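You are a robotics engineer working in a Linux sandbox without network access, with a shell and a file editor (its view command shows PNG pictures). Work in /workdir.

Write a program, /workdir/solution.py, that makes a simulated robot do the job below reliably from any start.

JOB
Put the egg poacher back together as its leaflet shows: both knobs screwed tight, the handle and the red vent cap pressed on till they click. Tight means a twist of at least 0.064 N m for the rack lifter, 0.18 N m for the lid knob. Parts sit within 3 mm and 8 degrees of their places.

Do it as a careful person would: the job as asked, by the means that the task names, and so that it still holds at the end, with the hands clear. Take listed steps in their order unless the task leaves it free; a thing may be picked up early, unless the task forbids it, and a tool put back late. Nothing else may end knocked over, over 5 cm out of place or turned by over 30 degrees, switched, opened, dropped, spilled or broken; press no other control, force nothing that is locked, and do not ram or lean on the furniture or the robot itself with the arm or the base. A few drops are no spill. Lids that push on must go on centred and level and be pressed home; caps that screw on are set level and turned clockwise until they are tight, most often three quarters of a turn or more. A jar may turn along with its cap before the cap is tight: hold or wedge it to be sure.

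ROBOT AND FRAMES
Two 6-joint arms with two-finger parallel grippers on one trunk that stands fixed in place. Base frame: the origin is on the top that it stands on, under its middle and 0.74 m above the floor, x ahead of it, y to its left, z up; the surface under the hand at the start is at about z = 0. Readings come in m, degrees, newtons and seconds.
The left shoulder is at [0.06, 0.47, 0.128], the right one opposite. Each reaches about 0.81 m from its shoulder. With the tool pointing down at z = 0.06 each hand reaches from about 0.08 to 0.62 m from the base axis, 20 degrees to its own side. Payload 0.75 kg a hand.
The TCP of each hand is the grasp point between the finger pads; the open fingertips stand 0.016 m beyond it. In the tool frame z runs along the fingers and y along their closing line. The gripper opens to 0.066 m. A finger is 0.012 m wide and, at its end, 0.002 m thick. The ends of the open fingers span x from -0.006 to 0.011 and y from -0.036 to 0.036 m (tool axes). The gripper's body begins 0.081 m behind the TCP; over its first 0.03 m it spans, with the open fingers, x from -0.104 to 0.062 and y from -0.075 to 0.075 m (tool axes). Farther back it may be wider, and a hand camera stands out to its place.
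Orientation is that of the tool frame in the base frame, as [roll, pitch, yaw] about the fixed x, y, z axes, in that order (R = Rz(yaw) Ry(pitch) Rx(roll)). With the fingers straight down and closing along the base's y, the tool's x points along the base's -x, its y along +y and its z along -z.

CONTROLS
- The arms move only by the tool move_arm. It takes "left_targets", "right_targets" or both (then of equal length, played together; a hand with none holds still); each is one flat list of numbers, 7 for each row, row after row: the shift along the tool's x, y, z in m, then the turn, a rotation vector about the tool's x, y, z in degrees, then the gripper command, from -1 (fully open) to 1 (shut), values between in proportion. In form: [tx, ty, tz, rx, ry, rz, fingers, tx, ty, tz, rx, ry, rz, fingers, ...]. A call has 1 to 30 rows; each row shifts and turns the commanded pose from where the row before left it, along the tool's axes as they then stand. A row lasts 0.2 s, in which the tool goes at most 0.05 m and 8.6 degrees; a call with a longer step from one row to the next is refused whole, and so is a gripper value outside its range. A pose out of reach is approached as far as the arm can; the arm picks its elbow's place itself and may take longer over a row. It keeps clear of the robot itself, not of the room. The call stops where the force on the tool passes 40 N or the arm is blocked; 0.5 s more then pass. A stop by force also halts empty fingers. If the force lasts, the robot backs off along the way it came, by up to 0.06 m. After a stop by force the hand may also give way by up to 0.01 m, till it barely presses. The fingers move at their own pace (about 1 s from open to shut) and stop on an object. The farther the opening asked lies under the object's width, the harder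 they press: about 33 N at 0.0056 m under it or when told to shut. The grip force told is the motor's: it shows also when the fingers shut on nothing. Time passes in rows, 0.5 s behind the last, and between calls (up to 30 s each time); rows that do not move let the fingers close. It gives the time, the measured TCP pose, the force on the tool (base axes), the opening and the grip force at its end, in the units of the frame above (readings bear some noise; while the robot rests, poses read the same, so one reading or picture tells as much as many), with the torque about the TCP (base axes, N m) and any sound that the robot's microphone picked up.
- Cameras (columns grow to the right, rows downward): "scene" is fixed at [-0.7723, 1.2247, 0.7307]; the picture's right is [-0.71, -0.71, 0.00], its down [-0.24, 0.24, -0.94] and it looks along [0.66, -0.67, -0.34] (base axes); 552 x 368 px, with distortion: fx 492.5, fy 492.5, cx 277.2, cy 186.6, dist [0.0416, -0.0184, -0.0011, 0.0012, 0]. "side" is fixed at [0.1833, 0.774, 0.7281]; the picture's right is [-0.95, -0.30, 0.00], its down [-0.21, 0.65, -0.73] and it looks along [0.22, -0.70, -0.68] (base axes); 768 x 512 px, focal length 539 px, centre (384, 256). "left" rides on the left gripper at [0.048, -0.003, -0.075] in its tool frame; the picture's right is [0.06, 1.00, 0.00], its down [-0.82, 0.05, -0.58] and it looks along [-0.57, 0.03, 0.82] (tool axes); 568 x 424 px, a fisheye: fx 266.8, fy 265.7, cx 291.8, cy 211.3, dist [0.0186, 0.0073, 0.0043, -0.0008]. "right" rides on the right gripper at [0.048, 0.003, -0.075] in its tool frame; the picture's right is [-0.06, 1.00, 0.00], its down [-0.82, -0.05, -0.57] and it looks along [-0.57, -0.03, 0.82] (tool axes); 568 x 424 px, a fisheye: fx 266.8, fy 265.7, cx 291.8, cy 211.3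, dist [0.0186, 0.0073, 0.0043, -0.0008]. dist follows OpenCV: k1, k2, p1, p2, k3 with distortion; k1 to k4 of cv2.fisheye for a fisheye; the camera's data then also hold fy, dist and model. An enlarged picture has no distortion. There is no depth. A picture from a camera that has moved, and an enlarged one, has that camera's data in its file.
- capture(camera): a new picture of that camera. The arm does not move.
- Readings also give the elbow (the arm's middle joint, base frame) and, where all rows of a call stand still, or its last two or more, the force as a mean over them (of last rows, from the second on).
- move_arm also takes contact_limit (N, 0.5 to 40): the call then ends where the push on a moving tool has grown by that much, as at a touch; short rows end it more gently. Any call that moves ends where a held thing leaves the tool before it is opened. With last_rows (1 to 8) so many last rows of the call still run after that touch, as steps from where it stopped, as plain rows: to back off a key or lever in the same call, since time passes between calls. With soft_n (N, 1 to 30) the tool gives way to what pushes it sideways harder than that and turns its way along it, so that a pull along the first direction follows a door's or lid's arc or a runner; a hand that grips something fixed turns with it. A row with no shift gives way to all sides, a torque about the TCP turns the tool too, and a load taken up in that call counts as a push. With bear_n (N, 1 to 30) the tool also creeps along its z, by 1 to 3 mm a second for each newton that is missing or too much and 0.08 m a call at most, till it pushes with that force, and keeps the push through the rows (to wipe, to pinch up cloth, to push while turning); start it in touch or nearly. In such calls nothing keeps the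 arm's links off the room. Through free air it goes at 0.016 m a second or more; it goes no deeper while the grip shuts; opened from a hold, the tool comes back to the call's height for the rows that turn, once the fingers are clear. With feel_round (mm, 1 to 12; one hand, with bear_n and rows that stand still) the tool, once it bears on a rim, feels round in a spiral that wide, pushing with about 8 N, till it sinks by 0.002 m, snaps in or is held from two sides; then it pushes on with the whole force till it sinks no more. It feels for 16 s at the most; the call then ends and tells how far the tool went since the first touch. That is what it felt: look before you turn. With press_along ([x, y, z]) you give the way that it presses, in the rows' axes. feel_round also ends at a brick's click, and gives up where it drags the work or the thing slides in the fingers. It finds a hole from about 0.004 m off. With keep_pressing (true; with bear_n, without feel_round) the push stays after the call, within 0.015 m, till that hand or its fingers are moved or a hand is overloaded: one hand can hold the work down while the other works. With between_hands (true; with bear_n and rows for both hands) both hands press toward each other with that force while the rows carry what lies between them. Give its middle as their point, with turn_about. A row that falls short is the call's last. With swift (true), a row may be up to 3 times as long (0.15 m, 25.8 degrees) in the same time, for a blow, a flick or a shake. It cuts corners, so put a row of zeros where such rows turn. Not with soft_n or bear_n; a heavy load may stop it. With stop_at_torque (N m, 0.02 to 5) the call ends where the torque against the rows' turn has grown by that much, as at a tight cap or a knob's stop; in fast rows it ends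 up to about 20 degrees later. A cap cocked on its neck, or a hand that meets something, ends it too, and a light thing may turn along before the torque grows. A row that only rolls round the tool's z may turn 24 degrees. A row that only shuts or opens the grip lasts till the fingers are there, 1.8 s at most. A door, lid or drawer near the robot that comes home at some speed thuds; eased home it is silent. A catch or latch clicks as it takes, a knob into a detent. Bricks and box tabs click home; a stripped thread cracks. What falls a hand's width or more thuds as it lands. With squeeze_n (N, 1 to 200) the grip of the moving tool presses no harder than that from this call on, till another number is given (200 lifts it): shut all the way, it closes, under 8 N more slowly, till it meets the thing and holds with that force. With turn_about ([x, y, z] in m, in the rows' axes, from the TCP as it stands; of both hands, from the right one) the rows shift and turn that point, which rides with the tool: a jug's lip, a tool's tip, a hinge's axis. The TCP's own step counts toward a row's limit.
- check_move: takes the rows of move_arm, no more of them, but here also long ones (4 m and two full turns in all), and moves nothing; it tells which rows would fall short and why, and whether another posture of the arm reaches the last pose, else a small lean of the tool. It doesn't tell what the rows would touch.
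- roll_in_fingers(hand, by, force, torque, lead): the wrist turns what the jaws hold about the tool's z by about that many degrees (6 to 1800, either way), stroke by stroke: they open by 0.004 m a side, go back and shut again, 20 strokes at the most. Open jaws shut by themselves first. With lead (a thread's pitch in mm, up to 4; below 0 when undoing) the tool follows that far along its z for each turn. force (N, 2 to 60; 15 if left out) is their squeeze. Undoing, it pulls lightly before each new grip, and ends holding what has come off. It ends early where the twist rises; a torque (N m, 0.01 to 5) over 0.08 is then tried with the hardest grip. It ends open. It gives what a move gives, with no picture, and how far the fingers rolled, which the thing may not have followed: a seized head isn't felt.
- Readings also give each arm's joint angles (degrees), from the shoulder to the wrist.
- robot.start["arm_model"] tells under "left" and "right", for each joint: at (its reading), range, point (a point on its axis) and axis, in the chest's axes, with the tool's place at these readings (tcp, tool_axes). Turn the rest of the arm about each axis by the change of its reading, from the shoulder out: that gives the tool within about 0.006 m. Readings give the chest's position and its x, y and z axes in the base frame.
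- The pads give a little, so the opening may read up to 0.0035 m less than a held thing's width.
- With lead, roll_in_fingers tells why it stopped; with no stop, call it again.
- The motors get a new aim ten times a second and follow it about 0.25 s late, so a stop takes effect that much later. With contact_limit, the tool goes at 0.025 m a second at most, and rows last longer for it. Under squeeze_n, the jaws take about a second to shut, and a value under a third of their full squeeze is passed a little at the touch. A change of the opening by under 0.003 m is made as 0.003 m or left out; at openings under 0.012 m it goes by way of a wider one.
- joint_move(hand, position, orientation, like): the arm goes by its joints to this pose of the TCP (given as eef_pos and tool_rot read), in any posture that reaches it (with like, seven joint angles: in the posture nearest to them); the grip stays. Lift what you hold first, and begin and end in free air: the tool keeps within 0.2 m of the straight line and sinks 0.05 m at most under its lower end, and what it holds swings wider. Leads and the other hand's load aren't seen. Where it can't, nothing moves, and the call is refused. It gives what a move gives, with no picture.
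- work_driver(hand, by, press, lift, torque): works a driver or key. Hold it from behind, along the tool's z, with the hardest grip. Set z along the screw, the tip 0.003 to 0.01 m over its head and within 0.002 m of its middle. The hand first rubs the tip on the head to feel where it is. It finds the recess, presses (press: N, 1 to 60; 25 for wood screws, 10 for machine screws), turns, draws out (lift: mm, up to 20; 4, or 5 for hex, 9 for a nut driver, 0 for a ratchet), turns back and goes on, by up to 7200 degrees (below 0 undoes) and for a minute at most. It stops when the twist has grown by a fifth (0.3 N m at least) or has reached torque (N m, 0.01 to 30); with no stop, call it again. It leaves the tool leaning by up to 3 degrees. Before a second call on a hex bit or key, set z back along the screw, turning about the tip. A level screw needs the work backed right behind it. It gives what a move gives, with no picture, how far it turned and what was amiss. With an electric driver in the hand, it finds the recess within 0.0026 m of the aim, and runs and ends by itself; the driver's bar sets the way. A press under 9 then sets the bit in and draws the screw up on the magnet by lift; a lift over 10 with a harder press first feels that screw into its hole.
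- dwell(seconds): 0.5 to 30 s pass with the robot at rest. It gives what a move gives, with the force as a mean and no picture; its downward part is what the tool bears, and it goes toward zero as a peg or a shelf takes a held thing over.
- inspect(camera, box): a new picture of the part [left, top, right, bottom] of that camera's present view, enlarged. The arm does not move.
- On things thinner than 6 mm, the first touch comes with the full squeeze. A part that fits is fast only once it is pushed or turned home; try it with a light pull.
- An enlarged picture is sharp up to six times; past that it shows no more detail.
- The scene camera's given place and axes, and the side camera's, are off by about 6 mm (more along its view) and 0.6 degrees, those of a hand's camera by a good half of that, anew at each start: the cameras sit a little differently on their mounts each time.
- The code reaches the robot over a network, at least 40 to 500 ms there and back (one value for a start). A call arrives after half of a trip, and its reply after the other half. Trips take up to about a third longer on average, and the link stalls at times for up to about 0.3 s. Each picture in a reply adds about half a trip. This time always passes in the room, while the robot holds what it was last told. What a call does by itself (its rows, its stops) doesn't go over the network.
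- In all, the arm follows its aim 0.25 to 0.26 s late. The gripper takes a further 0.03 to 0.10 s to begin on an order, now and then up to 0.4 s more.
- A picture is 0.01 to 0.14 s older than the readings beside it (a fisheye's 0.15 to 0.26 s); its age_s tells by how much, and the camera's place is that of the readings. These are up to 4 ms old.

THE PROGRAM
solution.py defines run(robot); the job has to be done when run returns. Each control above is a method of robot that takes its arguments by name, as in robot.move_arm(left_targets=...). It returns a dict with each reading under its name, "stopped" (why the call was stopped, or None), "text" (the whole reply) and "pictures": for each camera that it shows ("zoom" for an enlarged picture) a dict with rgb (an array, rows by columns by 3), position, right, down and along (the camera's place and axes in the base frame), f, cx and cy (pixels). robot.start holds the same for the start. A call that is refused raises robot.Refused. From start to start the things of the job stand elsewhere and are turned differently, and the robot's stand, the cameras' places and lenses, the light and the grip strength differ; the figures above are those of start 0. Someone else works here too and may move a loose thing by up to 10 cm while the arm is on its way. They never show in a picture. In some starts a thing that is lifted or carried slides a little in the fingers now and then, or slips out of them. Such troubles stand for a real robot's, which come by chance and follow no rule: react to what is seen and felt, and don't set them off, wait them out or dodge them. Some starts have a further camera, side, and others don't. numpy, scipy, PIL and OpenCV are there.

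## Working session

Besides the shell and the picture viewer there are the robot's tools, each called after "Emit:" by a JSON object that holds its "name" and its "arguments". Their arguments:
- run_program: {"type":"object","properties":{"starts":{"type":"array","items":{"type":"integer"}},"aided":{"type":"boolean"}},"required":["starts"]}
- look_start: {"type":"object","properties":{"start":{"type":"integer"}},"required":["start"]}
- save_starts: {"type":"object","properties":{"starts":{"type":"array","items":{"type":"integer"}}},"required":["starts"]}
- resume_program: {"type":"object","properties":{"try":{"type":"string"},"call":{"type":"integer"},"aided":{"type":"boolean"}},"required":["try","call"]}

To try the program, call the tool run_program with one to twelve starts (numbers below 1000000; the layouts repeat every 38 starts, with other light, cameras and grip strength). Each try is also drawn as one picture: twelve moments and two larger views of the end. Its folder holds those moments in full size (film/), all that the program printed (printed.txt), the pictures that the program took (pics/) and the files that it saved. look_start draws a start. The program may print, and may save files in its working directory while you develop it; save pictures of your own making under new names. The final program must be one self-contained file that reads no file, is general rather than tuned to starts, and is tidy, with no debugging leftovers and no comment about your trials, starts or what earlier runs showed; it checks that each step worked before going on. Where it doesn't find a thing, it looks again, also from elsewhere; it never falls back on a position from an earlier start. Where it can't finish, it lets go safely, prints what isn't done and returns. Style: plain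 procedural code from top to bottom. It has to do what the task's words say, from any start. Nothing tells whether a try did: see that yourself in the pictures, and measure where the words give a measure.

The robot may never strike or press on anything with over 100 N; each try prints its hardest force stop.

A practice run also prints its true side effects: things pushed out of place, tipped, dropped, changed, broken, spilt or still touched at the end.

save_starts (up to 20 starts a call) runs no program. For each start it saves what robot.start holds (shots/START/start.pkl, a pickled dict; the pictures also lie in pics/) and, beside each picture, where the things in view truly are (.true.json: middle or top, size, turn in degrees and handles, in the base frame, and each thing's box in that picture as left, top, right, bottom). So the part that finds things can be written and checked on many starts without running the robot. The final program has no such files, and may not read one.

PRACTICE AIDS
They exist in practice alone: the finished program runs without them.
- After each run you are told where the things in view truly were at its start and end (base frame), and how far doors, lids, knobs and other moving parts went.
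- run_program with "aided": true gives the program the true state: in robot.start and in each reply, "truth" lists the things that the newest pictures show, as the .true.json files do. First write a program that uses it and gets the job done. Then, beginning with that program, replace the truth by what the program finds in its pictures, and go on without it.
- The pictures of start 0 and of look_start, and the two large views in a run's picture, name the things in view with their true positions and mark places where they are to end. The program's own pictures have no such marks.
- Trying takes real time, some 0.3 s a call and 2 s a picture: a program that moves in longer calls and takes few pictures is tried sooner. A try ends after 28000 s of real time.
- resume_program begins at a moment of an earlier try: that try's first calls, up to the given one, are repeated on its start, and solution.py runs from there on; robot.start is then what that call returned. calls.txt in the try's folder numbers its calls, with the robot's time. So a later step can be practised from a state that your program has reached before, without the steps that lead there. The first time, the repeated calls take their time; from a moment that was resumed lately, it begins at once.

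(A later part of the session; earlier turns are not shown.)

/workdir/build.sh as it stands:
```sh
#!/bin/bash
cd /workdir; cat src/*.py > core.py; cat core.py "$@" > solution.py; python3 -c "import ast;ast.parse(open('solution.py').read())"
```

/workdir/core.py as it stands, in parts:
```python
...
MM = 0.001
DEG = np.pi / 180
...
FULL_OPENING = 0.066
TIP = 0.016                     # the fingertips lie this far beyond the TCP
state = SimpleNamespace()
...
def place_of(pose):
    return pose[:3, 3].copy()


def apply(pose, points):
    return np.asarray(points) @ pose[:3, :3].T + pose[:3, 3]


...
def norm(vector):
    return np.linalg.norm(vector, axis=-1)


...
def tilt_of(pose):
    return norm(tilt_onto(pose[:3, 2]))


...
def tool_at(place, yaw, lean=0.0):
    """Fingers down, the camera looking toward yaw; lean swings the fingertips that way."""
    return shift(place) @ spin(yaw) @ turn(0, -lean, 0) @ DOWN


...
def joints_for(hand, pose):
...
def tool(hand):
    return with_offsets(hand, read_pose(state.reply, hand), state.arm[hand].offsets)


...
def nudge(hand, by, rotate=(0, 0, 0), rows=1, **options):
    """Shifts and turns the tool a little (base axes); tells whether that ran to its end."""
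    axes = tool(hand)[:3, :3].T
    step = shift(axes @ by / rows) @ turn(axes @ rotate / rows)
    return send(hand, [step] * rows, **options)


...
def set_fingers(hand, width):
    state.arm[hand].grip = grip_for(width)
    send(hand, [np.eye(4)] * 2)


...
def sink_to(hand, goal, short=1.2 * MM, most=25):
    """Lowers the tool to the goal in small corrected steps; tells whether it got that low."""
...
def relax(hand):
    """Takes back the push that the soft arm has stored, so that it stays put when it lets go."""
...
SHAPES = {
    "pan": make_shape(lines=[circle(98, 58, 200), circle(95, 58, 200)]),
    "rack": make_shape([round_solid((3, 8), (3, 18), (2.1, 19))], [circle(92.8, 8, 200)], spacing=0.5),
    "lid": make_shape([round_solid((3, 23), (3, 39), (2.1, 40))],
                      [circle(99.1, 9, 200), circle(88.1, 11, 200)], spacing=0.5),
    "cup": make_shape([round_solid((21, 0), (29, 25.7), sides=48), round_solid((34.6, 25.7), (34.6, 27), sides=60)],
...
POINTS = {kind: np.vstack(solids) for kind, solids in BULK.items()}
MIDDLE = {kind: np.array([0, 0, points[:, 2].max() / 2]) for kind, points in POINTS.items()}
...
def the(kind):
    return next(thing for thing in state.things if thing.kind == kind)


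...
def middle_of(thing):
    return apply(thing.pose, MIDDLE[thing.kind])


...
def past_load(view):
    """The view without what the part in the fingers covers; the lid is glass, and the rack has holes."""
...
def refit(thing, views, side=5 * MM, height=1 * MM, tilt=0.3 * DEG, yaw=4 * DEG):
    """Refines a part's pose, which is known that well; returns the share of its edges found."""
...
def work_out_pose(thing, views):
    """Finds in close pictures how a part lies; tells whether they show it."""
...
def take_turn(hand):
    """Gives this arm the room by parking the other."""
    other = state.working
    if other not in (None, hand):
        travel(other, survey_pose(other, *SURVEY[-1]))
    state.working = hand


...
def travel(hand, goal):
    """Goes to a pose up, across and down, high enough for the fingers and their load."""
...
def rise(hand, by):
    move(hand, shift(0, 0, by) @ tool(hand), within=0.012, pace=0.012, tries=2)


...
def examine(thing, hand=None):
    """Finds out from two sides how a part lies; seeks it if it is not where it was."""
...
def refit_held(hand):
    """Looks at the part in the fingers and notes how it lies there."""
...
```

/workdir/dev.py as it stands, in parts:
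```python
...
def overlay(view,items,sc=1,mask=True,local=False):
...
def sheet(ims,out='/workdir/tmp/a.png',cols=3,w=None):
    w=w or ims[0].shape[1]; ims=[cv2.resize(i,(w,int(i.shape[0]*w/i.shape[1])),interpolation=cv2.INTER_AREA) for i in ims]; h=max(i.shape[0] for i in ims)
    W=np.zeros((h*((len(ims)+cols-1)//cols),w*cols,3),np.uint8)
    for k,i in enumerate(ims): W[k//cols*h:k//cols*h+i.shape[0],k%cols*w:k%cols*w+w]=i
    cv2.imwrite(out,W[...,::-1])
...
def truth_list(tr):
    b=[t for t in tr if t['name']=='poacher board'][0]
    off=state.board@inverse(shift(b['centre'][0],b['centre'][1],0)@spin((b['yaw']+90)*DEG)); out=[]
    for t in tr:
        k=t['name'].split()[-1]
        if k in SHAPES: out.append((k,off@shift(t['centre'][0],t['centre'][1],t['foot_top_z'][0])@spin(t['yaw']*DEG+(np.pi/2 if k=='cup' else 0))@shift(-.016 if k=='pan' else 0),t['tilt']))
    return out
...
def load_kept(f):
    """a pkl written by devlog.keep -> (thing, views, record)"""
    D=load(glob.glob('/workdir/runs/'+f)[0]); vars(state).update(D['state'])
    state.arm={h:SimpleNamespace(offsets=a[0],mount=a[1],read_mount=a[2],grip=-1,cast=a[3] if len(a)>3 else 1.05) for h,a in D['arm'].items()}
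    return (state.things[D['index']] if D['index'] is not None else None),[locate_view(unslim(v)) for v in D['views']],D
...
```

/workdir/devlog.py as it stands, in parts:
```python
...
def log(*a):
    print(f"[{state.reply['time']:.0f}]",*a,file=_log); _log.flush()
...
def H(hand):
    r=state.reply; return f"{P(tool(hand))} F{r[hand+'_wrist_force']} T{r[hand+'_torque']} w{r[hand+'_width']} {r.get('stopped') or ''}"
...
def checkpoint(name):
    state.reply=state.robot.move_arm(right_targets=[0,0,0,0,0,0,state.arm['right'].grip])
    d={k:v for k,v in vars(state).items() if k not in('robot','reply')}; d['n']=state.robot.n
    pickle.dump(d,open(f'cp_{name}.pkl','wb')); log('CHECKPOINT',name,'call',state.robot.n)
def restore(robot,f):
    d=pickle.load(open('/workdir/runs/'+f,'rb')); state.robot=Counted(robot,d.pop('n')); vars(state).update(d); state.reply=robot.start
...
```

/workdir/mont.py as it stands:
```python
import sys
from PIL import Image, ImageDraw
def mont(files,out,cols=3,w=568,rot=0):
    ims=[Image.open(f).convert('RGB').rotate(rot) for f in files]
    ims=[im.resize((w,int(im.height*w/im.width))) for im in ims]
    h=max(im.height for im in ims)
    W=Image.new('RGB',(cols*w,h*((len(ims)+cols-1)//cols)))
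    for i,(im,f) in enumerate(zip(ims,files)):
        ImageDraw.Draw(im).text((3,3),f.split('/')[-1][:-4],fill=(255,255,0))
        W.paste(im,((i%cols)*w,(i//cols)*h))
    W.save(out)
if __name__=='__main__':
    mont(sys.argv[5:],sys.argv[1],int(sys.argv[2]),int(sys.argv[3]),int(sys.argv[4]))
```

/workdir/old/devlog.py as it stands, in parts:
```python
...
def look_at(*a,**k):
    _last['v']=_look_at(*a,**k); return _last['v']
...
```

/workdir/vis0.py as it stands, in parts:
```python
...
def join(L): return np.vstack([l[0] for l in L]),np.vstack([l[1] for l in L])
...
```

```bash
cd /workdir && cat > tmp/t3.py <<'EOF'
from dev import *
for n in (102,103,104,105,106,109):
    th,V,D=load_kept(f'026_start0/{n}*.pkl')
    print(n,'tool',place_of(V[0].tool)/MM)
    for t in D['truth']:
        if t['name'] in('finger guard','poacher lid'): print('   ',t['name'],{k:v for k,v in t.items() if k in('centre','tilt','yaw','foot_top_z','size')})
    if state.load: print('    est held middle',apply(V[0].tool@state.in_hand,MIDDLE['guard'])/MM)
print(D['truth'][0])
EOF
./py tmp/t3.py; sed -n '/call 87[0-9]/p' runs/026_start0/log.txt; sed -n 868,882p runs/026_start0/calls.txt | cut -c1-250; python3 mont.py tmp/a.png 2 800 0 runs/026_start0/{103,104}*.jpg
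```

```text
102 tool [ 83.45 128.22  66.09]
    poacher lid {'centre': [0.379, -0.032, 0.084], 'size': [0.198, 0.198, 0.04], 'yaw': -89.0, 'tilt': 0, 'foot_top_z': [0.064, 0.104]}
    finger guard {'centre': [0.086, 0.125, 0.004], 'size': [0.044, 0.044, 0.008], 'yaw': -68.0, 'tilt': 0, 'foot_top_z': [0.0, 0.008]}
103 tool [ 84.42 125.84  43.07]
    poacher lid {'centre': [0.379, -0.032, 0.084], 'size': [0.198, 0.198, 0.04], 'yaw': -89.0, 'tilt': 0, 'foot_top_z': [0.064, 0.104]}
    finger guard {'centre': [0.086, 0.124, 0.023], 'size': [0.044, 0.044, 0.008], 'yaw': -68.0, 'tilt': 1, 'foot_top_z': [0.019, 0.028]}
    est held middle [ 84.37 123.86  27.72]
104 tool [361.99 -58.57 153.38]
    poacher lid {'centre': [0.379, -0.032, 0.084], 'size': [0.198, 0.198, 0.04], 'yaw': -89.0, 'tilt': 0, 'foot_top_z': [0.064, 0.104]}
    finger guard {'centre': [0.362, -0.06, 0.131], 'size': [0.044, 0.044, 0.008], 'yaw': -95.0, 'tilt': 2, 'foot_top_z': [0.126, 0.136]}
    est held middle [361.37 -59.82 138.04]
105 tool [361.9  -58.66 153.49]
    poacher lid {'centre': [0.379, -0.032, 0.084], 'size': [0.198, 0.198, 0.04], 'yaw': -89.0, 'tilt': 0, 'foot_top_z': [0.064, 0.104]}
    finger guard {'centre': [0.362, -0.06, 0.131], 'size': [0.044, 0.044, 0.008], 'yaw': -95.0, 'tilt': 2, 'foot_top_z': [0.126, 0.136]}
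    est held middle [359.98 -60.96 135.9 ]
106 tool [366.23 -52.64 150.07]
    poacher lid {'centre': [0.378, -0.033, 0.084], 'size': [0.198, 0.198, 0.04], 'yaw': -89.0, 'tilt': 0, 'foot_top_z': [0.064, 0.104]}
    finger guard {'centre': [0.359, -0.051, 0.09], 'size': [0.044, 0.044, 0.008], 'yaw': -50.0, 'tilt': 0, 'foot_top_z': [0.086, 0.094]}
    est held middle [364.53 -54.63 132.41]
109 tool [226.2  -30.47 210.77]
    poacher lid {'centre': [0.378, -0.033, 0.084], 'size': [0.198, 0.198, 0.04], 'yaw': -89.0, 'tilt': 0, 'foot_top_z': [0.064, 0.104]}
    finger guard {'centre': [0.359, -0.051, 0.09], 'size': [0.044, 0.044, 0.008], 'yaw': -50.0, 'tilt': 0, 'foot_top_z': [0.086, 0.094]}
{'name': 'poacher pan', 'centre': [0.378, -0.047, 0.041], 'size': [0.23, 0.199, 0.058], 'yaw': -89.0, 'tilt': 0, 'foot_top_z': [0.012, 0.07]}
   call 877 {} | stopped in row 1 (right hand): the held thing left the tool
868 1130.7 s move_arm
869 1131.5 s move_arm
870 1132.6 s move_arm
871 1133.4 s move_arm
872 1134.2 s move_arm
873 1135.4 s dwell
874 1135.5 s inspect
875 1136.8 s dwell
876 1136.9 s capture
877 1138.0 s move_arm
878 1139.3 s move_arm
879 1140.7 s move_arm
880 1142.8 s move_arm
881 1145.2 s move_arm
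882 1146.0 s move_arm
```

View /workdir/tmp/a.png

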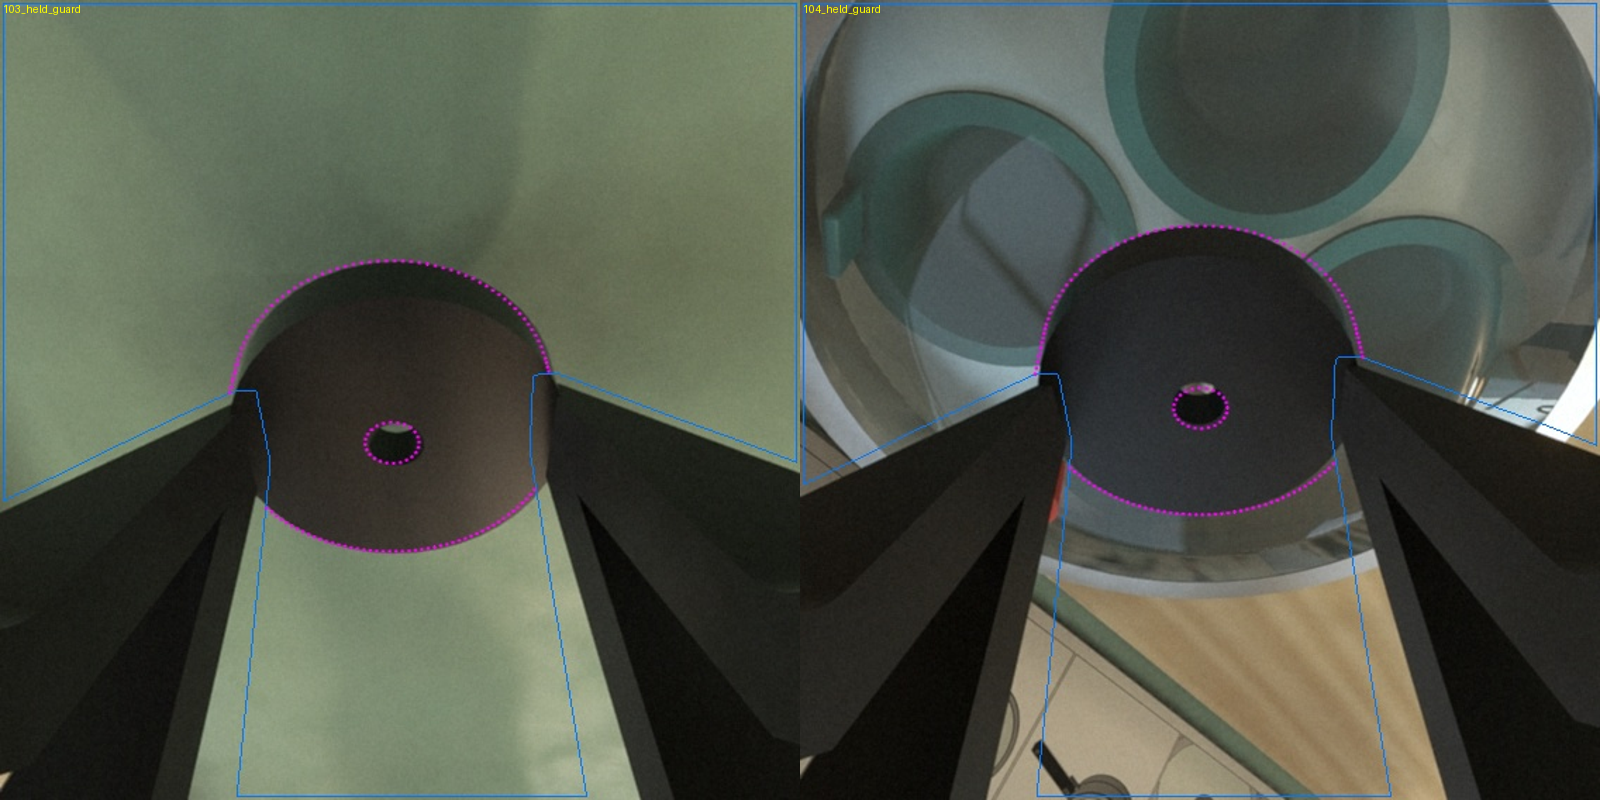

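```bash
cd /workdir && cat > tmp/t4.py <<'EOF'
from dev import *
import core,re
from collections import defaultdict
def true_mid(D,kind,near):
    b=[t for t in D['truth'] if t['name']=='poacher board']
    c=[np.array(t['centre']) for t in D['truth'] if t['name'].split()[-1]==kind]
    return min(c,key=lambda c:norm(c-near)) if c else None
for run in sys.argv[1:]:
    R=defaultdict(list)
    for f in sorted(glob.glob(f'runs/{run}/*_held_*.pkl')+glob.glob(f'runs/{run}/*_fit_*.pkl')+glob.glob(f'runs/{run}/*_exam_*.pkl')):
        th,V,D=load_kept(f[5:]); what=f.split('/')[-1].split('_')[1]
        if what=='held':
            core.look_at=lambda *a: V[0]; core.tool=lambda h: V[0].tool
            try: refit_held(V[0].hand)
            except Trouble: continue
        elif what=='fit':
            if refit(th,V,**D['k'])<.4: continue
        elif not work_out_pose(th,V): continue
        m=apply(th.pose,[0,0,POINTS[th.kind][:,2].max()/2]); t=true_mid(D,th.kind,m)
        if t is None or tilt_of(th.pose)>6*DEG: continue
        R[th.kind].append(f"{what[0]}{V[0].hand[0]}{(m-t)[2]/MM:+.1f}")
    print(run)
    for k,v in R.items(): print('  ',k,' '.join(v))
EOF
./py tmp/t4.py 026_start0 026_start27 026_start9 026_start2
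```

```text
026_start0
   pan er+1.7 er+1.6 er+1.4 fr+0.9 er+2.0 fr+2.2 er+1.4 el+1.3 fl+0.6
   rack er+1.3 er+0.6 fr+0.0 hr-0.3 hr+1.5 fr+0.8 er+1.6 fr+2.3 fr+0.2 fl+0.0 fl+0.4 fl+0.1 fl+0.8 fr+1.7 er+1.5
   handle er+0.1 fr-0.4 hr+0.3 hr+1.6
   cup er+1.9 fr+0.6 hr+1.3 hr-0.3 er+0.0 fr-1.3 hr-0.9 hr-1.1 fr-1.2 el+0.1 fr+1.4 hr+1.4 hr+0.3 fr-0.4 el-0.4 fl-1.3 hl-1.3 hl-0.4 fl-1.2 el-0.1 fl-1.3 hl-1.2 hl+1.3 hl+0.5 hl+0.3 fl-1.3
   lifter er+2.6 fr+2.7 hr+2.1 hr+1.2 fr+1.2 fr+1.3
   lid el+1.0 fl+0.0 hl-0.4 hl-0.1 fl+0.2 fl+0.3 fr+0.4 er+1.3 er+0.8 er+1.6 er+1.5
   cap el+0.3 fl-0.2 hl+0.3 hl+0.2
   guard el+1.2 fr+4.5 hr+4.8 hr+4.8
026_start27
   pan er+0.9 er+1.2 fr+0.5 er+1.0 fr+0.0 er+1.2 el+0.8 fl+0.3
   rack er+0.4 fr-0.8 hr-0.2 hr+1.6 fr+0.8 er+0.3 fr+1.0 fr+1.9 fl+1.1 fl+1.9 fr+1.7 er+0.8
   handle er+0.9 fr-0.7 hr+1.0 hr+0.6
   cup er-1.1 fr-1.9 hr-2.4 hr-1.7 er-1.1 fr-2.5 hr-2.0 hr-1.4 fr-1.5 el+0.7 fl-0.4 hl-0.2 hl-1.6 fl-1.3 el-0.4 fl-1.3 hl-1.2 hl-1.8 fl-2.3 el+0.8 fl-0.3 hl-0.5 hl-0.8 fl-1.4
   lifter er+0.5 fr+0.4 hr+0.1 hr-0.6 fr+0.1 fr+0.1
   lid el-0.1 fl-1.0 hl-0.6 hl-0.5 fl-0.1 fl-0.2 fr-0.1 fr-0.2 er+0.7 er+0.4
   cap el-3.2 fl-2.6 hl-1.4 hl-0.4
   guard er+0.2 fr-0.5 hr-0.9 hr+0.1 fr+0.1
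   knob er+0.7 fr+0.6 hr+0.2 hr+0.4 fr+1.6 fr+1.6 fr+1.7
026_start9
   pan er+2.1 er+2.2 fr+2.0 er+2.2 fr+1.9 er+2.1 fr+1.7 el+1.3 fl+0.8
   rack er+2.2 er+1.8 fr+1.6 hr+1.9 hr+2.6 fr+1.9 er+1.4 fr+2.4 fr+4.2 fr+3.1 er+2.2 er+1.0
   knob er+2.1 fr+1.9 hr+1.7 hr+2.2 er+1.9 fr+1.6 hr+1.9 hr+1.9 fr+3.0 fr+2.9 fr+2.7
   handle er+3.2 fr+1.8 hr+2.8 hr+3.5
   cup er+0.0 fr-0.7 hr-0.7 hr+0.6 fr-0.1 er-0.7 fr-1.1 hr-0.9 hr-0.1 fr+0.1 el+0.0 fl-0.5 hl-0.1 hl+0.3 fl-1.2 el+0.3 fl-0.1 hl-0.2 hl-0.3 fl-1.4
   lifter el+2.9 fr+2.4 hr+1.4 hr+2.2 fr+2.2 fr+2.4 fr+2.4
   lid el+1.5 fl+0.8 hl+0.8 hl+0.8 fl+0.1 fl+0.5 fr+1.2 fr+1.3 er+1.6 er+1.4
   cap el+0.3 fl+0.9 hl+1.5 hl+0.7
   guard er+0.9 fr+0.9 hr+1.4 hr+1.7 fr+2.0
026_start2
   pan er+1.0 fr+0.6 er+1.0 fr+0.7 er+1.1 er+1.2 fr+1.0 er+1.2 el+1.1 fl+0.9
   rack er+1.2 fr+0.3 hr+1.5 hr+0.9 fr+1.1 er+0.9 fr+1.7 fl+1.4 fr+1.7 er+1.3 er+0.8
   handle er+0.8 fr-0.9 er+0.9 fr-1.1 hr+0.9 hr+1.1
   cup er-0.2 fr-1.2 hr-1.2 hr-2.2 fr-1.9 el-0.3 fl-1.2 hl-1.1 hl-1.3 fl-1.6 el-0.6 fl-1.1 hl-0.8 hl-1.0 fl-1.6 el-0.3 fl-0.7 hl-1.2 hl-1.1 fl-1.9
   lifter er+1.3 fr+1.3 hr+1.0 hr+0.1 fr-0.1 fr+0.1 fr+1.5
   lid el+1.3 fl+0.4 hl+0.6 hl+0.8 fl+0.2 fl+0.3 fr-0.1 fr+0.2 er+0.2 fr-0.3 er+0.8 er+0.8
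   cap el-0.7 fl-0.1 hl+0.2 hl-0.3
   guard er+1.4 fr+0.3 hr+0.2 hr+0.3 fr+0.0
   knob er-0.1 fr-0.2 hr-0.3 hr+0.1 fr+1.3 er+1.2 fr+1.3 hr+0.5 hr+0.4 fr+2.9 fr+2.8 fr+1.7
```

```bash
cd /workdir && cat > tmp/t5.py <<'EOF'
from dev import *
import core
ims=[]
for run,n in (('026_start0',105),('026_start27',95),('026_start9',115),('026_start2',101)):
    th,V,D=load_kept(f'{run}/{n:03d}*.pkl'); v=past_load(V[0])
    s=refit(th,[v],side=3*MM,height=10*MM,yaw=2*DEG); print(run,th.kind,s,place_of(th.pose)/MM,[t['centre'] for t in D['truth'] if t['name'].endswith('lid')], 'zoom f',v.focal,v.rgb.shape)
for run,n in (('026_start0',102),('026_start27',92),('026_start9',112),('026_start2',98)):
    th,V,D=load_kept(f'{run}/{n:03d}*.pkl'); v=V[0]
    s=refit(th,[v],side=3*MM,height=10*MM,yaw=2*DEG); print(run,th.kind,s,place_of(th.pose)/MM,[t['centre'] for t in D['truth'] if t['name'].endswith('guard')], 'zoom f',v.focal,v.rgb.shape,joints_for('right',v.tool)/DEG)
    ims.append(overlay(v,[(SHAPES['guard'],th.pose)]))
sheet(ims,cols=2,w=600)
EOF
./py tmp/t5.py
```

```text
026_start0 lid 0.984375 [377.95 -30.53  64.39] [[0.379, -0.032, 0.084]] zoom f [530.4 530.4] (568, 568, 3)
026_start27 lid 0.904 [371.45 -24.93  63.85] [[0.379, -0.027, 0.084]] zoom f [524. 524.] (568, 568, 3)
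026_start9 lid 0.9371069182389937 [399.52 -37.61  65.33] [[0.398, -0.038, 0.084]] zoom f [483.1 483.1] (568, 568, 3)
026_start2 lid 0.8993288590604027 [380.85 -27.15  63.9 ] [[0.381, -0.024, 0.084]] zoom f [470.5 470.5] (568, 568, 3)
026_start0 guard 0.949438202247191 [ 84.38 125.56   4.7 ] [[0.086, 0.125, 0.004]] zoom f [829.5 829.5] (568, 568, 3) [87.56 59.36 34.71  0.6  75.47 -1.63]
026_start27 guard 0.9382022471910112 [197.81 -79.14  11.47] [[0.205, -0.08, 0.016]] zoom f [814.9 814.9] (568, 568, 3) [70.47 22.06 95.95  0.99 52.04 -5.  ]
026_start9 guard 0.9269662921348315 [ 207.2  -128.23   12.94] [[0.205, -0.13, 0.016]] zoom f [703.4 703.4] (568, 568, 3) [ 66.58  16.53 103.96  -0.95  50.84   5.18]
026_start2 guard 0.8707865168539326 [204.23 -80.51  12.3 ] [[0.205, -0.08, 0.016]] zoom f [719.8 719.8] (568, 568, 3) [70.44 22.09 95.84 -1.96 51.88 10.13]
```

View /workdir/tmp/a.png

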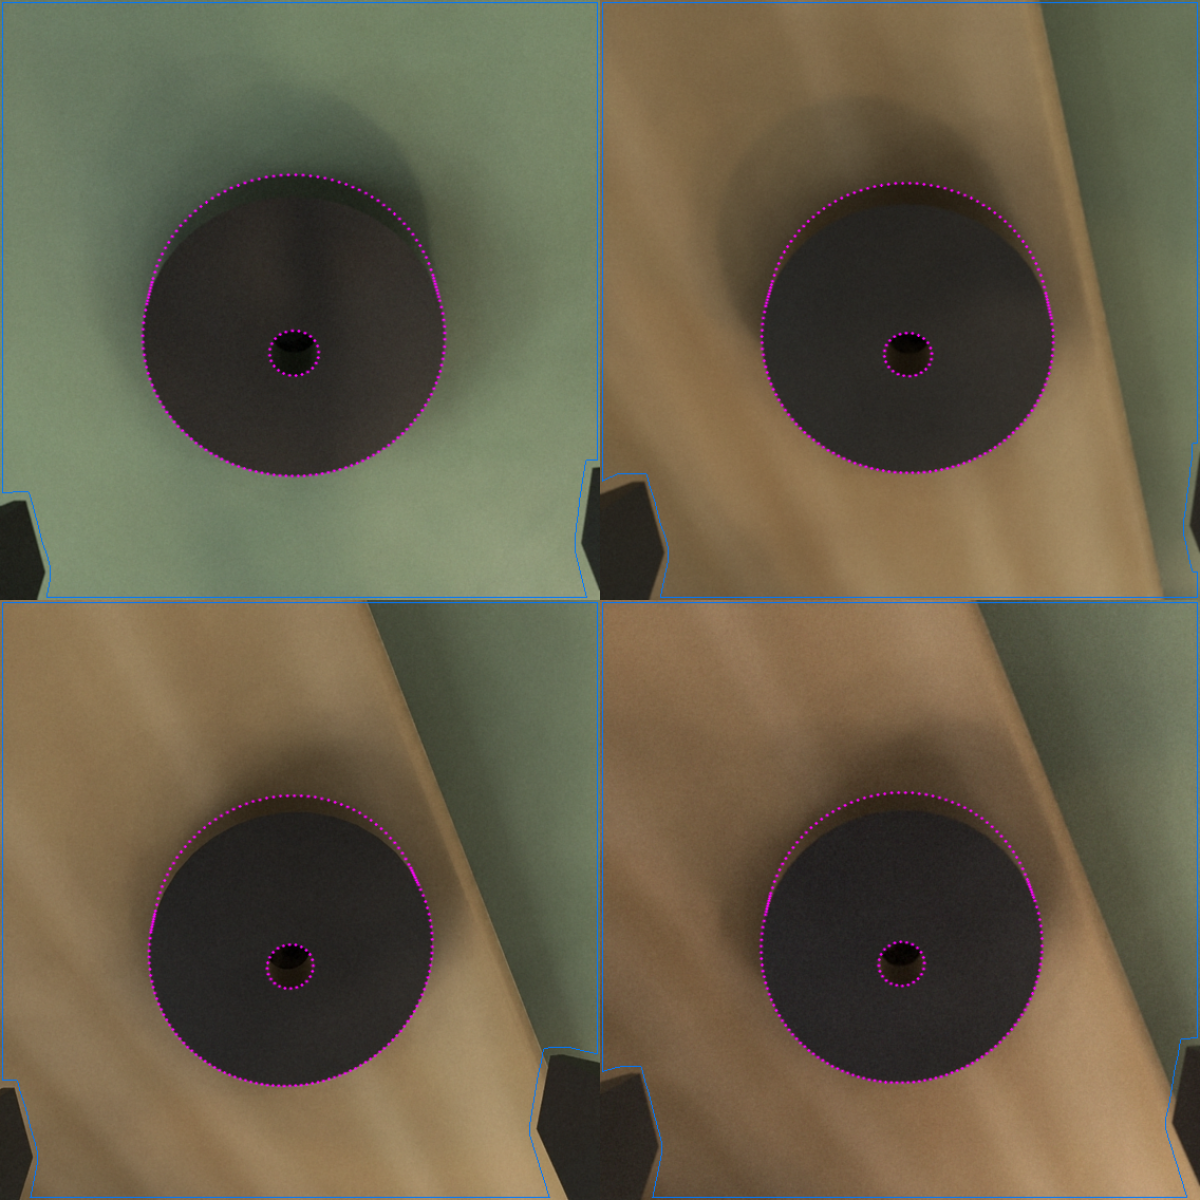

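```bash
cd /workdir && cat > tmp/t5.py <<'EOF'
from dev import *
import core
ims=[]
for n in (104,105):
    th,V,D=load_kept(f'026_start0/{n:03d}*.pkl'); v=V[0]
    T=truth_list(D['truth'])
    print([(k,(place_of(p)/MM).round(1).tolist()) for k,p,t in T])
    print(v.tool,v.camera,v.focal,v.centre)
    ims.append(overlay(v,[(SHAPES[k],p) for k,p,t in T if k in('lid','cup','guard')],sc=1.5,mask=False))
sheet(ims,cols=2)
EOF
./py tmp/t5.py; grep -n "right" runs/026_start0/log.txt | grep "call" | cut -c1-200
```

```text
[('pan', [375.3, -32.3, 12.0]), ('rack', [375.6, -30.3, 40.0]), ('cup', [340.8, 6.9, 25.0]), ('cup', [413.8, 5.5, 25.0]), ('cup', [338.4, -66.1, 25.0]), ('cup', [412.4, -68.5, 25.0]), ('lid', [376.6, -33.3, 64.0]), ('guard', [359.4, -61.2, 126.0]), ('lifter', [375.6, -30.3, 49.0]), ('knob', [428.6, -212.6, 12.0]), ('cap', [422.6, -32.5, 88.0]), ('handle', [378.6, -211.3, 48.0])]
[[-0.45 -0.89  0.09  0.36]
 [-0.87  0.46  0.16 -0.06]
 [-0.18 -0.01 -0.98  0.15]
 [ 0.    0.    0.    1.  ]] [[-0.86  0.36  0.36  0.33]
 [ 0.51  0.6   0.61 -0.12]
 [ 0.    0.71 -0.7   0.22]
 [ 0.    0.    0.    1.  ]] [532.5 532.5] [280.6 345.8]
[('pan', [375.3, -32.3, 12.0]), ('rack', [375.6, -30.3, 40.0]), ('cup', [340.8, 6.9, 25.0]), ('cup', [413.8, 5.5, 25.0]), ('cup', [338.4, -66.1, 25.0]), ('cup', [412.4, -68.5, 25.0]), ('lid', [376.6, -33.3, 64.0]), ('guard', [359.4, -61.2, 126.0]), ('lifter', [375.6, -30.3, 49.0]), ('knob', [428.6, -212.6, 12.0]), ('cap', [422.6, -32.5, 88.0]), ('handle', [378.6, -211.3, 48.0])]
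[[-0.45 -0.89  0.09  0.36]
 [-0.87  0.46  0.16 -0.06]
 [-0.18 -0.01 -0.98  0.15]
 [ 0.    0.    0.    1.  ]] [[-0.86  0.36  0.37  0.33]
 [ 0.51  0.6   0.61 -0.12]
 [ 0.    0.71 -0.7   0.22]
 [ 0.    0.    0.    1.  ]] [530.4 530.4] [269.5 369.9]
148:   call 685 {'bear_n': 5, 'stop_at_torque': 0.08800000000000001} | stopped in row 17 (right hand): the torque grew by the amount asked
151:   call 689 {'bear_n': 12, 'stop_at_torque': 0.11} | stopped in row 4 (right hand): the torque grew by the amount asked
186:   call 822 {} | right hand out of reach, approached as far as the arm can: row 22 (row 22: the arm is stretched; short by 0.029 m and 0.0 degrees)
187:   call 823 {} | right hand out of reach, approached as far as the arm can: row 1 (row 1: the arm is stretched; short by 0.029 m and 2.0 degrees)
191:   call 846 {} | right hand out of reach, approached as far as the arm can: row 1 (row 1: the arm is stretched; short by 0.023 m and 0.0 degrees)
192:   call 847 {} | right hand out of reach, approached as far as the arm can: row 1 (row 1: the arm is stretched; short by 0.024 m and 0.0 degrees)
199:   call 877 {} | stopped in row 1 (right hand): the held thing left the tool
```

View /workdir/tmp/a.png

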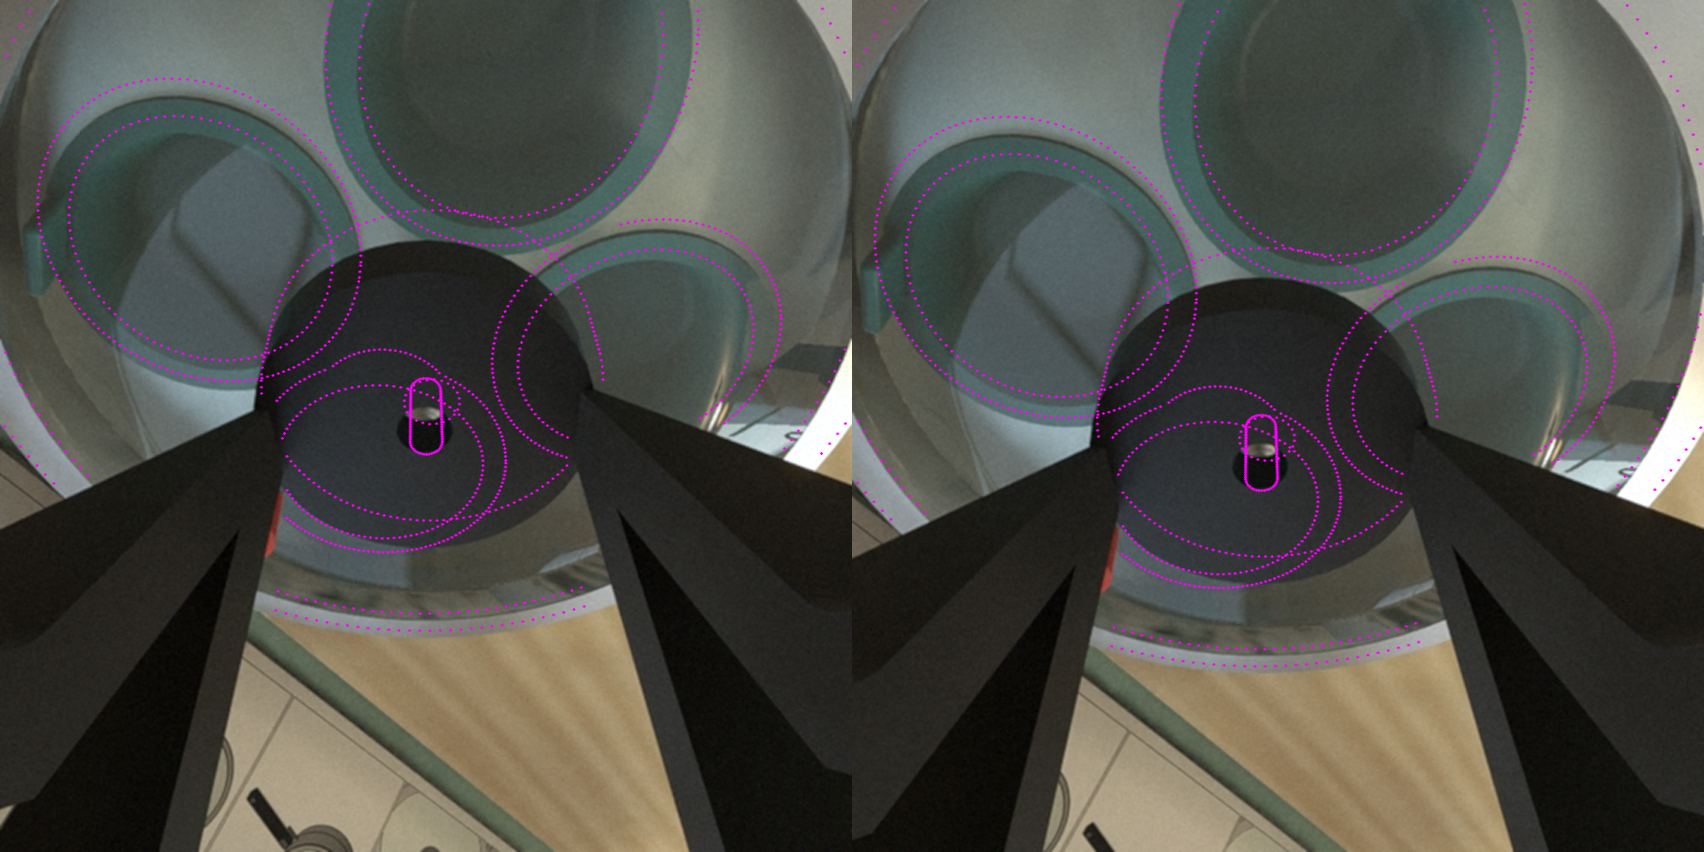

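```bash
cd /workdir && grep CHECKPOINT runs/026_start*/log.txt | tr '\n' ' ' | sed 's/runs\/026_//g; s/\/log.txt//g; s/CHECKPOINT//g'; cat > tmp/e20.py <<'EOF'

def touch(hand,x,y,z,yaw,lean=0):
    take_turn(hand); set_fingers(hand,0.03)
    travel(hand,tool_at((x,y,z+0.05),yaw*DEG,lean*DEG))
    goal=tool_at((x,y,z+TIP+0.005),yaw*DEG,lean*DEG); sink_to(hand,goal)
    out=[]
    for k in range(14):
        nudge(hand,np.array([0,0,-2*MM]))
        T=tool(hand); low=apply(T,np.array([(a,b,16) for a in(-1.2,9) for b in(-16,16)])*MM)[:,2].min()
        out.append(f"{(low-z)/MM:.1f}:{state.reply[hand+'_wrist_force'][2]:.0f}")
        if state.reply[hand+'_wrist_force'][2]>16: break
    log('TOUCH',hand,x,y,' '.join(out)); relax(hand); rise(hand,0.04)
def run(robot):
    restore(robot,'026_start0/cp_7.pkl')
    g=the('guard'); examine(g,'left')
    for hand,yaw,lean in (('right',89,10),('right',89,25),('left',-90,10),('left',-45,0)):
        take_turn(hand); set_fingers(hand,FULL_OPENING)
        for up in (0.065,0.045):
            travel(hand,tool_at(place_of(g.pose)*[1,1,0]+[0,0,up],yaw*DEG,lean*DEG)); log(hand,H(hand))
            refit(g,[look_at(hand,middle_of(g),0.042)],side=4*MM,height=5*MM)
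    touch('right',0.14,0.11,0,82,10); touch('right',0.13,-0.1,0,80); touch('right',0.25,-0.05,0.012,60); touch('right',0.3,-0.3,0.012,30)
    touch('left',0.13,0.2,0,-70); touch('left',0.3,0.2,0.012,-45); touch('left',0.25,0.0,0.012,-60)
EOF
./build.sh devlog.py tmp/e20.py
```

```text
start0:[86]  1 call 44 start0:[226]  2 call 150 start0:[346]  3 call 252 start0:[746]  4 call 586 start0:[931]  5 call 701 start0:[1000]  6 call 758 start0:[1061]  7 call 808 start2:[104]  1 call 44 start2:[201]  2 call 108 start2:[467]  3 call 277 start2:[860]  4 call 531 start2:[1181]  5 call 705 start2:[1271]  6 call 763 start2:[1373]  7 call 831 start2:[1460]  8 call 889 start2:[1792]  9 call 1094 start27:[95]  1 call 44 start27:[195]  2 call 118 start27:[339]  3 call 225 start27:[741]  4 call 515 start27:[974]  5 call 646 start27:[1060]  6 call 709 start27:[1137]  7 call 766 start27:[1218]  8 call 827 start27:[1415]  9 call 956 start9:[87]  1 call 44 start9:[234]  2 call 156 start9:[404]  3 call 303 start9:[664]  4 call 530 start9:[1084]  5 call 838 start9:[1154]  6 call 897 start9:[1216]  7 call 951 start9:[1277]  8 call 1004 start9:[1464]  9 call 1149 
```

Emit:
{"name": "resume_program", "arguments": {"try": "026_start0", "call": 808, "aided": true}}

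```text
start 0: the program ran to its end; ended at 1255 s after 170 calls; force stops 0; side effects: none; picture: runs/027_start0/film.png
truly, at the start (base frame, m): poacher pan middle [0.405, -0.031, 0.041], turned -89.0 degrees; poacher rack middle [0.278, -0.282, 0.022], turned -89.0 degrees; poaching cup middle [0.252, 0.402, 0.034], turned -97.0 degrees; poaching cup middle [0.231, 0.238, 0.034], turned -145.0 degrees; poaching cup middle [0.234, 0.079, 0.034], turned -64.0 degrees; poaching cup middle [0.235, -0.023, 0.034], turned -99.0 degrees; poacher lid middle [0.407, 0.22, 0.032], turned -89.0 degrees; finger guard middle [0.086, 0.125, 0.004], turned -68.0 degrees; rack lifter middle [0.178, -0.159, 0.024], turned -138.0 degrees; lid knob middle [0.432, -0.211, 0.027], turned -14.0 degrees; vent cap middle [0.363, 0.37, 0.02], turned 9.0 degrees; poacher handle middle [0.489, -0.248, 0.021], turned -85.0 degrees; poacher board middle [0.35, -0.016, 0.006], turned -89.0 degrees; egg poacher leaflet middle [0.644, 0.235, 0.133], turned -90.0 degrees; grease filter leaflet middle [0.644, -0.205, 0.133], turned -90.0 degrees
truly, at the end (base frame, m): poacher pan middle [0.38, -0.048, 0.041], turned -89.0 degrees; poacher rack middle [0.38, -0.03, 0.05], turned -91.0 degrees; poaching cup middle [0.345, 0.007, 0.047], turned 43.0 degrees; poaching cup middle [0.418, 0.007, 0.047], turned -50.0 degrees; poaching cup middle [0.343, -0.066, 0.047], turned 137.0 degrees; poaching cup middle [0.417, -0.067, 0.047], turned -138.0 degrees; poacher lid middle [0.381, -0.032, 0.084], turned -89.0 degrees; finger guard middle [0.084, 0.12, 0.004], turned -66.0 degrees; rack lifter middle [0.38, -0.03, 0.061], turned -147.0 degrees; lid knob middle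 [0.432, -0.211, 0.027], turned -14.0 degrees; vent cap middle [0.427, -0.031, 0.096], turned -34.0 degrees; poacher handle middle [0.384, -0.21, 0.057], turned -89.0 degrees; poacher board middle [0.35, -0.016, 0.006], turned -89.0 degrees; grease filter leaflet middle [0.644, -0.205, 0.133], turned -90.0 degrees; egg poacher leaflet middle [0.644, 0.235, 0.133], turned -90.0 degrees
```

```bash
cd /workdir && cut -c1-230 runs/027_start0/log.txt
```

```text
[1072] #2 exam guard True 0.76 key None [-0.4  1.   0.3] -> [ 84.1 126.4   1.3] tilt[-0. -0.] yaw-0.5 0s
   call 822 {} | right hand out of reach, approached as far as the arm can: row 22 (row 22: the arm is stretched; short by 0.028 m and 0.0 degrees)
   call 823 {} | right hand out of reach, approached as far as the arm can: row 1 (row 1: the arm is stretched; short by 0.028 m and 2.0 degrees)
[1088] right [ 83.1 128.   71.9] tilt[10.6 -0. ] yaw88.9v F[0.4, 21.2, 1.2] T[-0.27, 0.1, -0.05] w0.066 
[1090] #3 refit guard 0.91 [ 0.5 -0.7  3.4] -> [ 84.6 125.7   4.7] tilt[0.  0.1] yaw0.1
[1094] right [ 85.  124.   44.1] tilt[ 9.9 -0.2] yaw89.0v F[2.0, 24.5, -0.7] T[-0.3, 0.08, 0.02] w0.066 
[1095] #4 refit guard 0.97 [-0.5 -0.9  0. ] -> [ 84.  124.7   4.7] tilt[0.  0.2] yaw0.3
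[1102] right [ 86.  125.5  67.6] tilt[25.4 -0.4] yaw89.2v F[1.4, 16.6, -1.2] T[-0.27, 0.07, 0.0] w0.066 
[1103] #5 refit guard 0.96 [-0.3  0.8 -0.2] -> [ 83.7 125.5   4.6] tilt[0.1 0.3] yaw0.2
[1108] right [ 83.1 124.9  50.7] tilt[25.4 -0.8] yaw88.8v F[0.0, 13.7, -1.0] T[-0.39, -0.03, 0.02] w0.066 
[1110] #6 refit guard 0.98 [-1.9 -4.3 -0. ] -> [ 81.8 121.2   4.6] tilt[0.1 0.4] yaw0.4
[1124] left [ 81.3 121.2  64.2] tilt[-10.1  -0.2] yaw-90.0v F[-0.3, 0.2, 5.2] T[0.29, -0.03, -0.02] w0.0655 
[1125] #7 refit guard 0.96 [-0.3 -1.8 -4. ] -> [ 81.6 119.4   0.6] tilt[0.1 0.3] yaw-0.1
[1127] left [ 82.  123.4  41.9] tilt[-9.2  0.2] yaw-90.2v F[-1.6, 6.7, 2.8] T[0.28, -0.01, -0.07] w0.0655 
[1128] #8 refit guard 0.95 [-0. -0. -0.] -> [ 81.5 119.4   0.6] tilt[-0.   0.3] yaw0.2
[1133] left [ 83.9 119.6  71.2] tilt[-1. -0.] yaw-44.4v F[0.3, 9.5, -0.9] T[-0.26, -0.01, -0.05] w0.0655 
[1134] #9 refit guard 0.96 [0.  0.8 0.1] -> [ 81.5 120.1   0.7] tilt[-0.   0.2] yaw0.3
[1138] left [ 81.1 120.2  46.4] tilt[0.2 0.1] yaw-45.1v F[0.0, 9.2, 1.2] T[0.27, 0.03, -0.01] w0.0655 
[1139] #10 refit guard 0.96 [-0.1 -0.3  0.3] -> [ 81.5 119.9   0.9] tilt[-0.   0.2] yaw0.2
[1162]   sink False [ 0.1 -0.  -1.2] 21:5 11:4 5:4 2:4 1:6 1:8 1:9 1:10 1:13 1:15
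[1163] TOUCH right 0.14 0.11 4.8:20
[1176]   sink True [0.2 0.7 0.3] 29:2 23:6 11:5 6:6 2:4 -0:4
[1178] TOUCH right 0.13 -0.1 3.4:7 3.3:13 3.3:19
[1189]   sink False [  3.7  -3.5 -18.2] 24:9 18:17
[1190] TOUCH right 0.25 -0.05 22.2:18
[1206]   sink True [0.7 0.3 0.1] 23:5 11:4 6:6 2:5 -0:5
[1209] TOUCH right 0.3 -0.3 2.7:6 1.7:5 1.1:14 1.0:23
[1223]   sink True [ 1.1 -0.6  1. ] 20:6 10:6 4:6 2:5 -1:1
[1226] TOUCH left 0.13 0.2 2.8:5 1.1:15 1.1:22
[1237]   sink True [-0.2 -0.1  0.1] 21:5 10:6 5:4 2:6 -0:6
[1240] TOUCH left 0.3 0.2 2.8:5 1.2:8 1.1:16 1.1:21
[1251]   sink False [  2.9   2.5 -17.2] 23:9 17:16
[1251] TOUCH left 0.25 0.0 21.7:18
```

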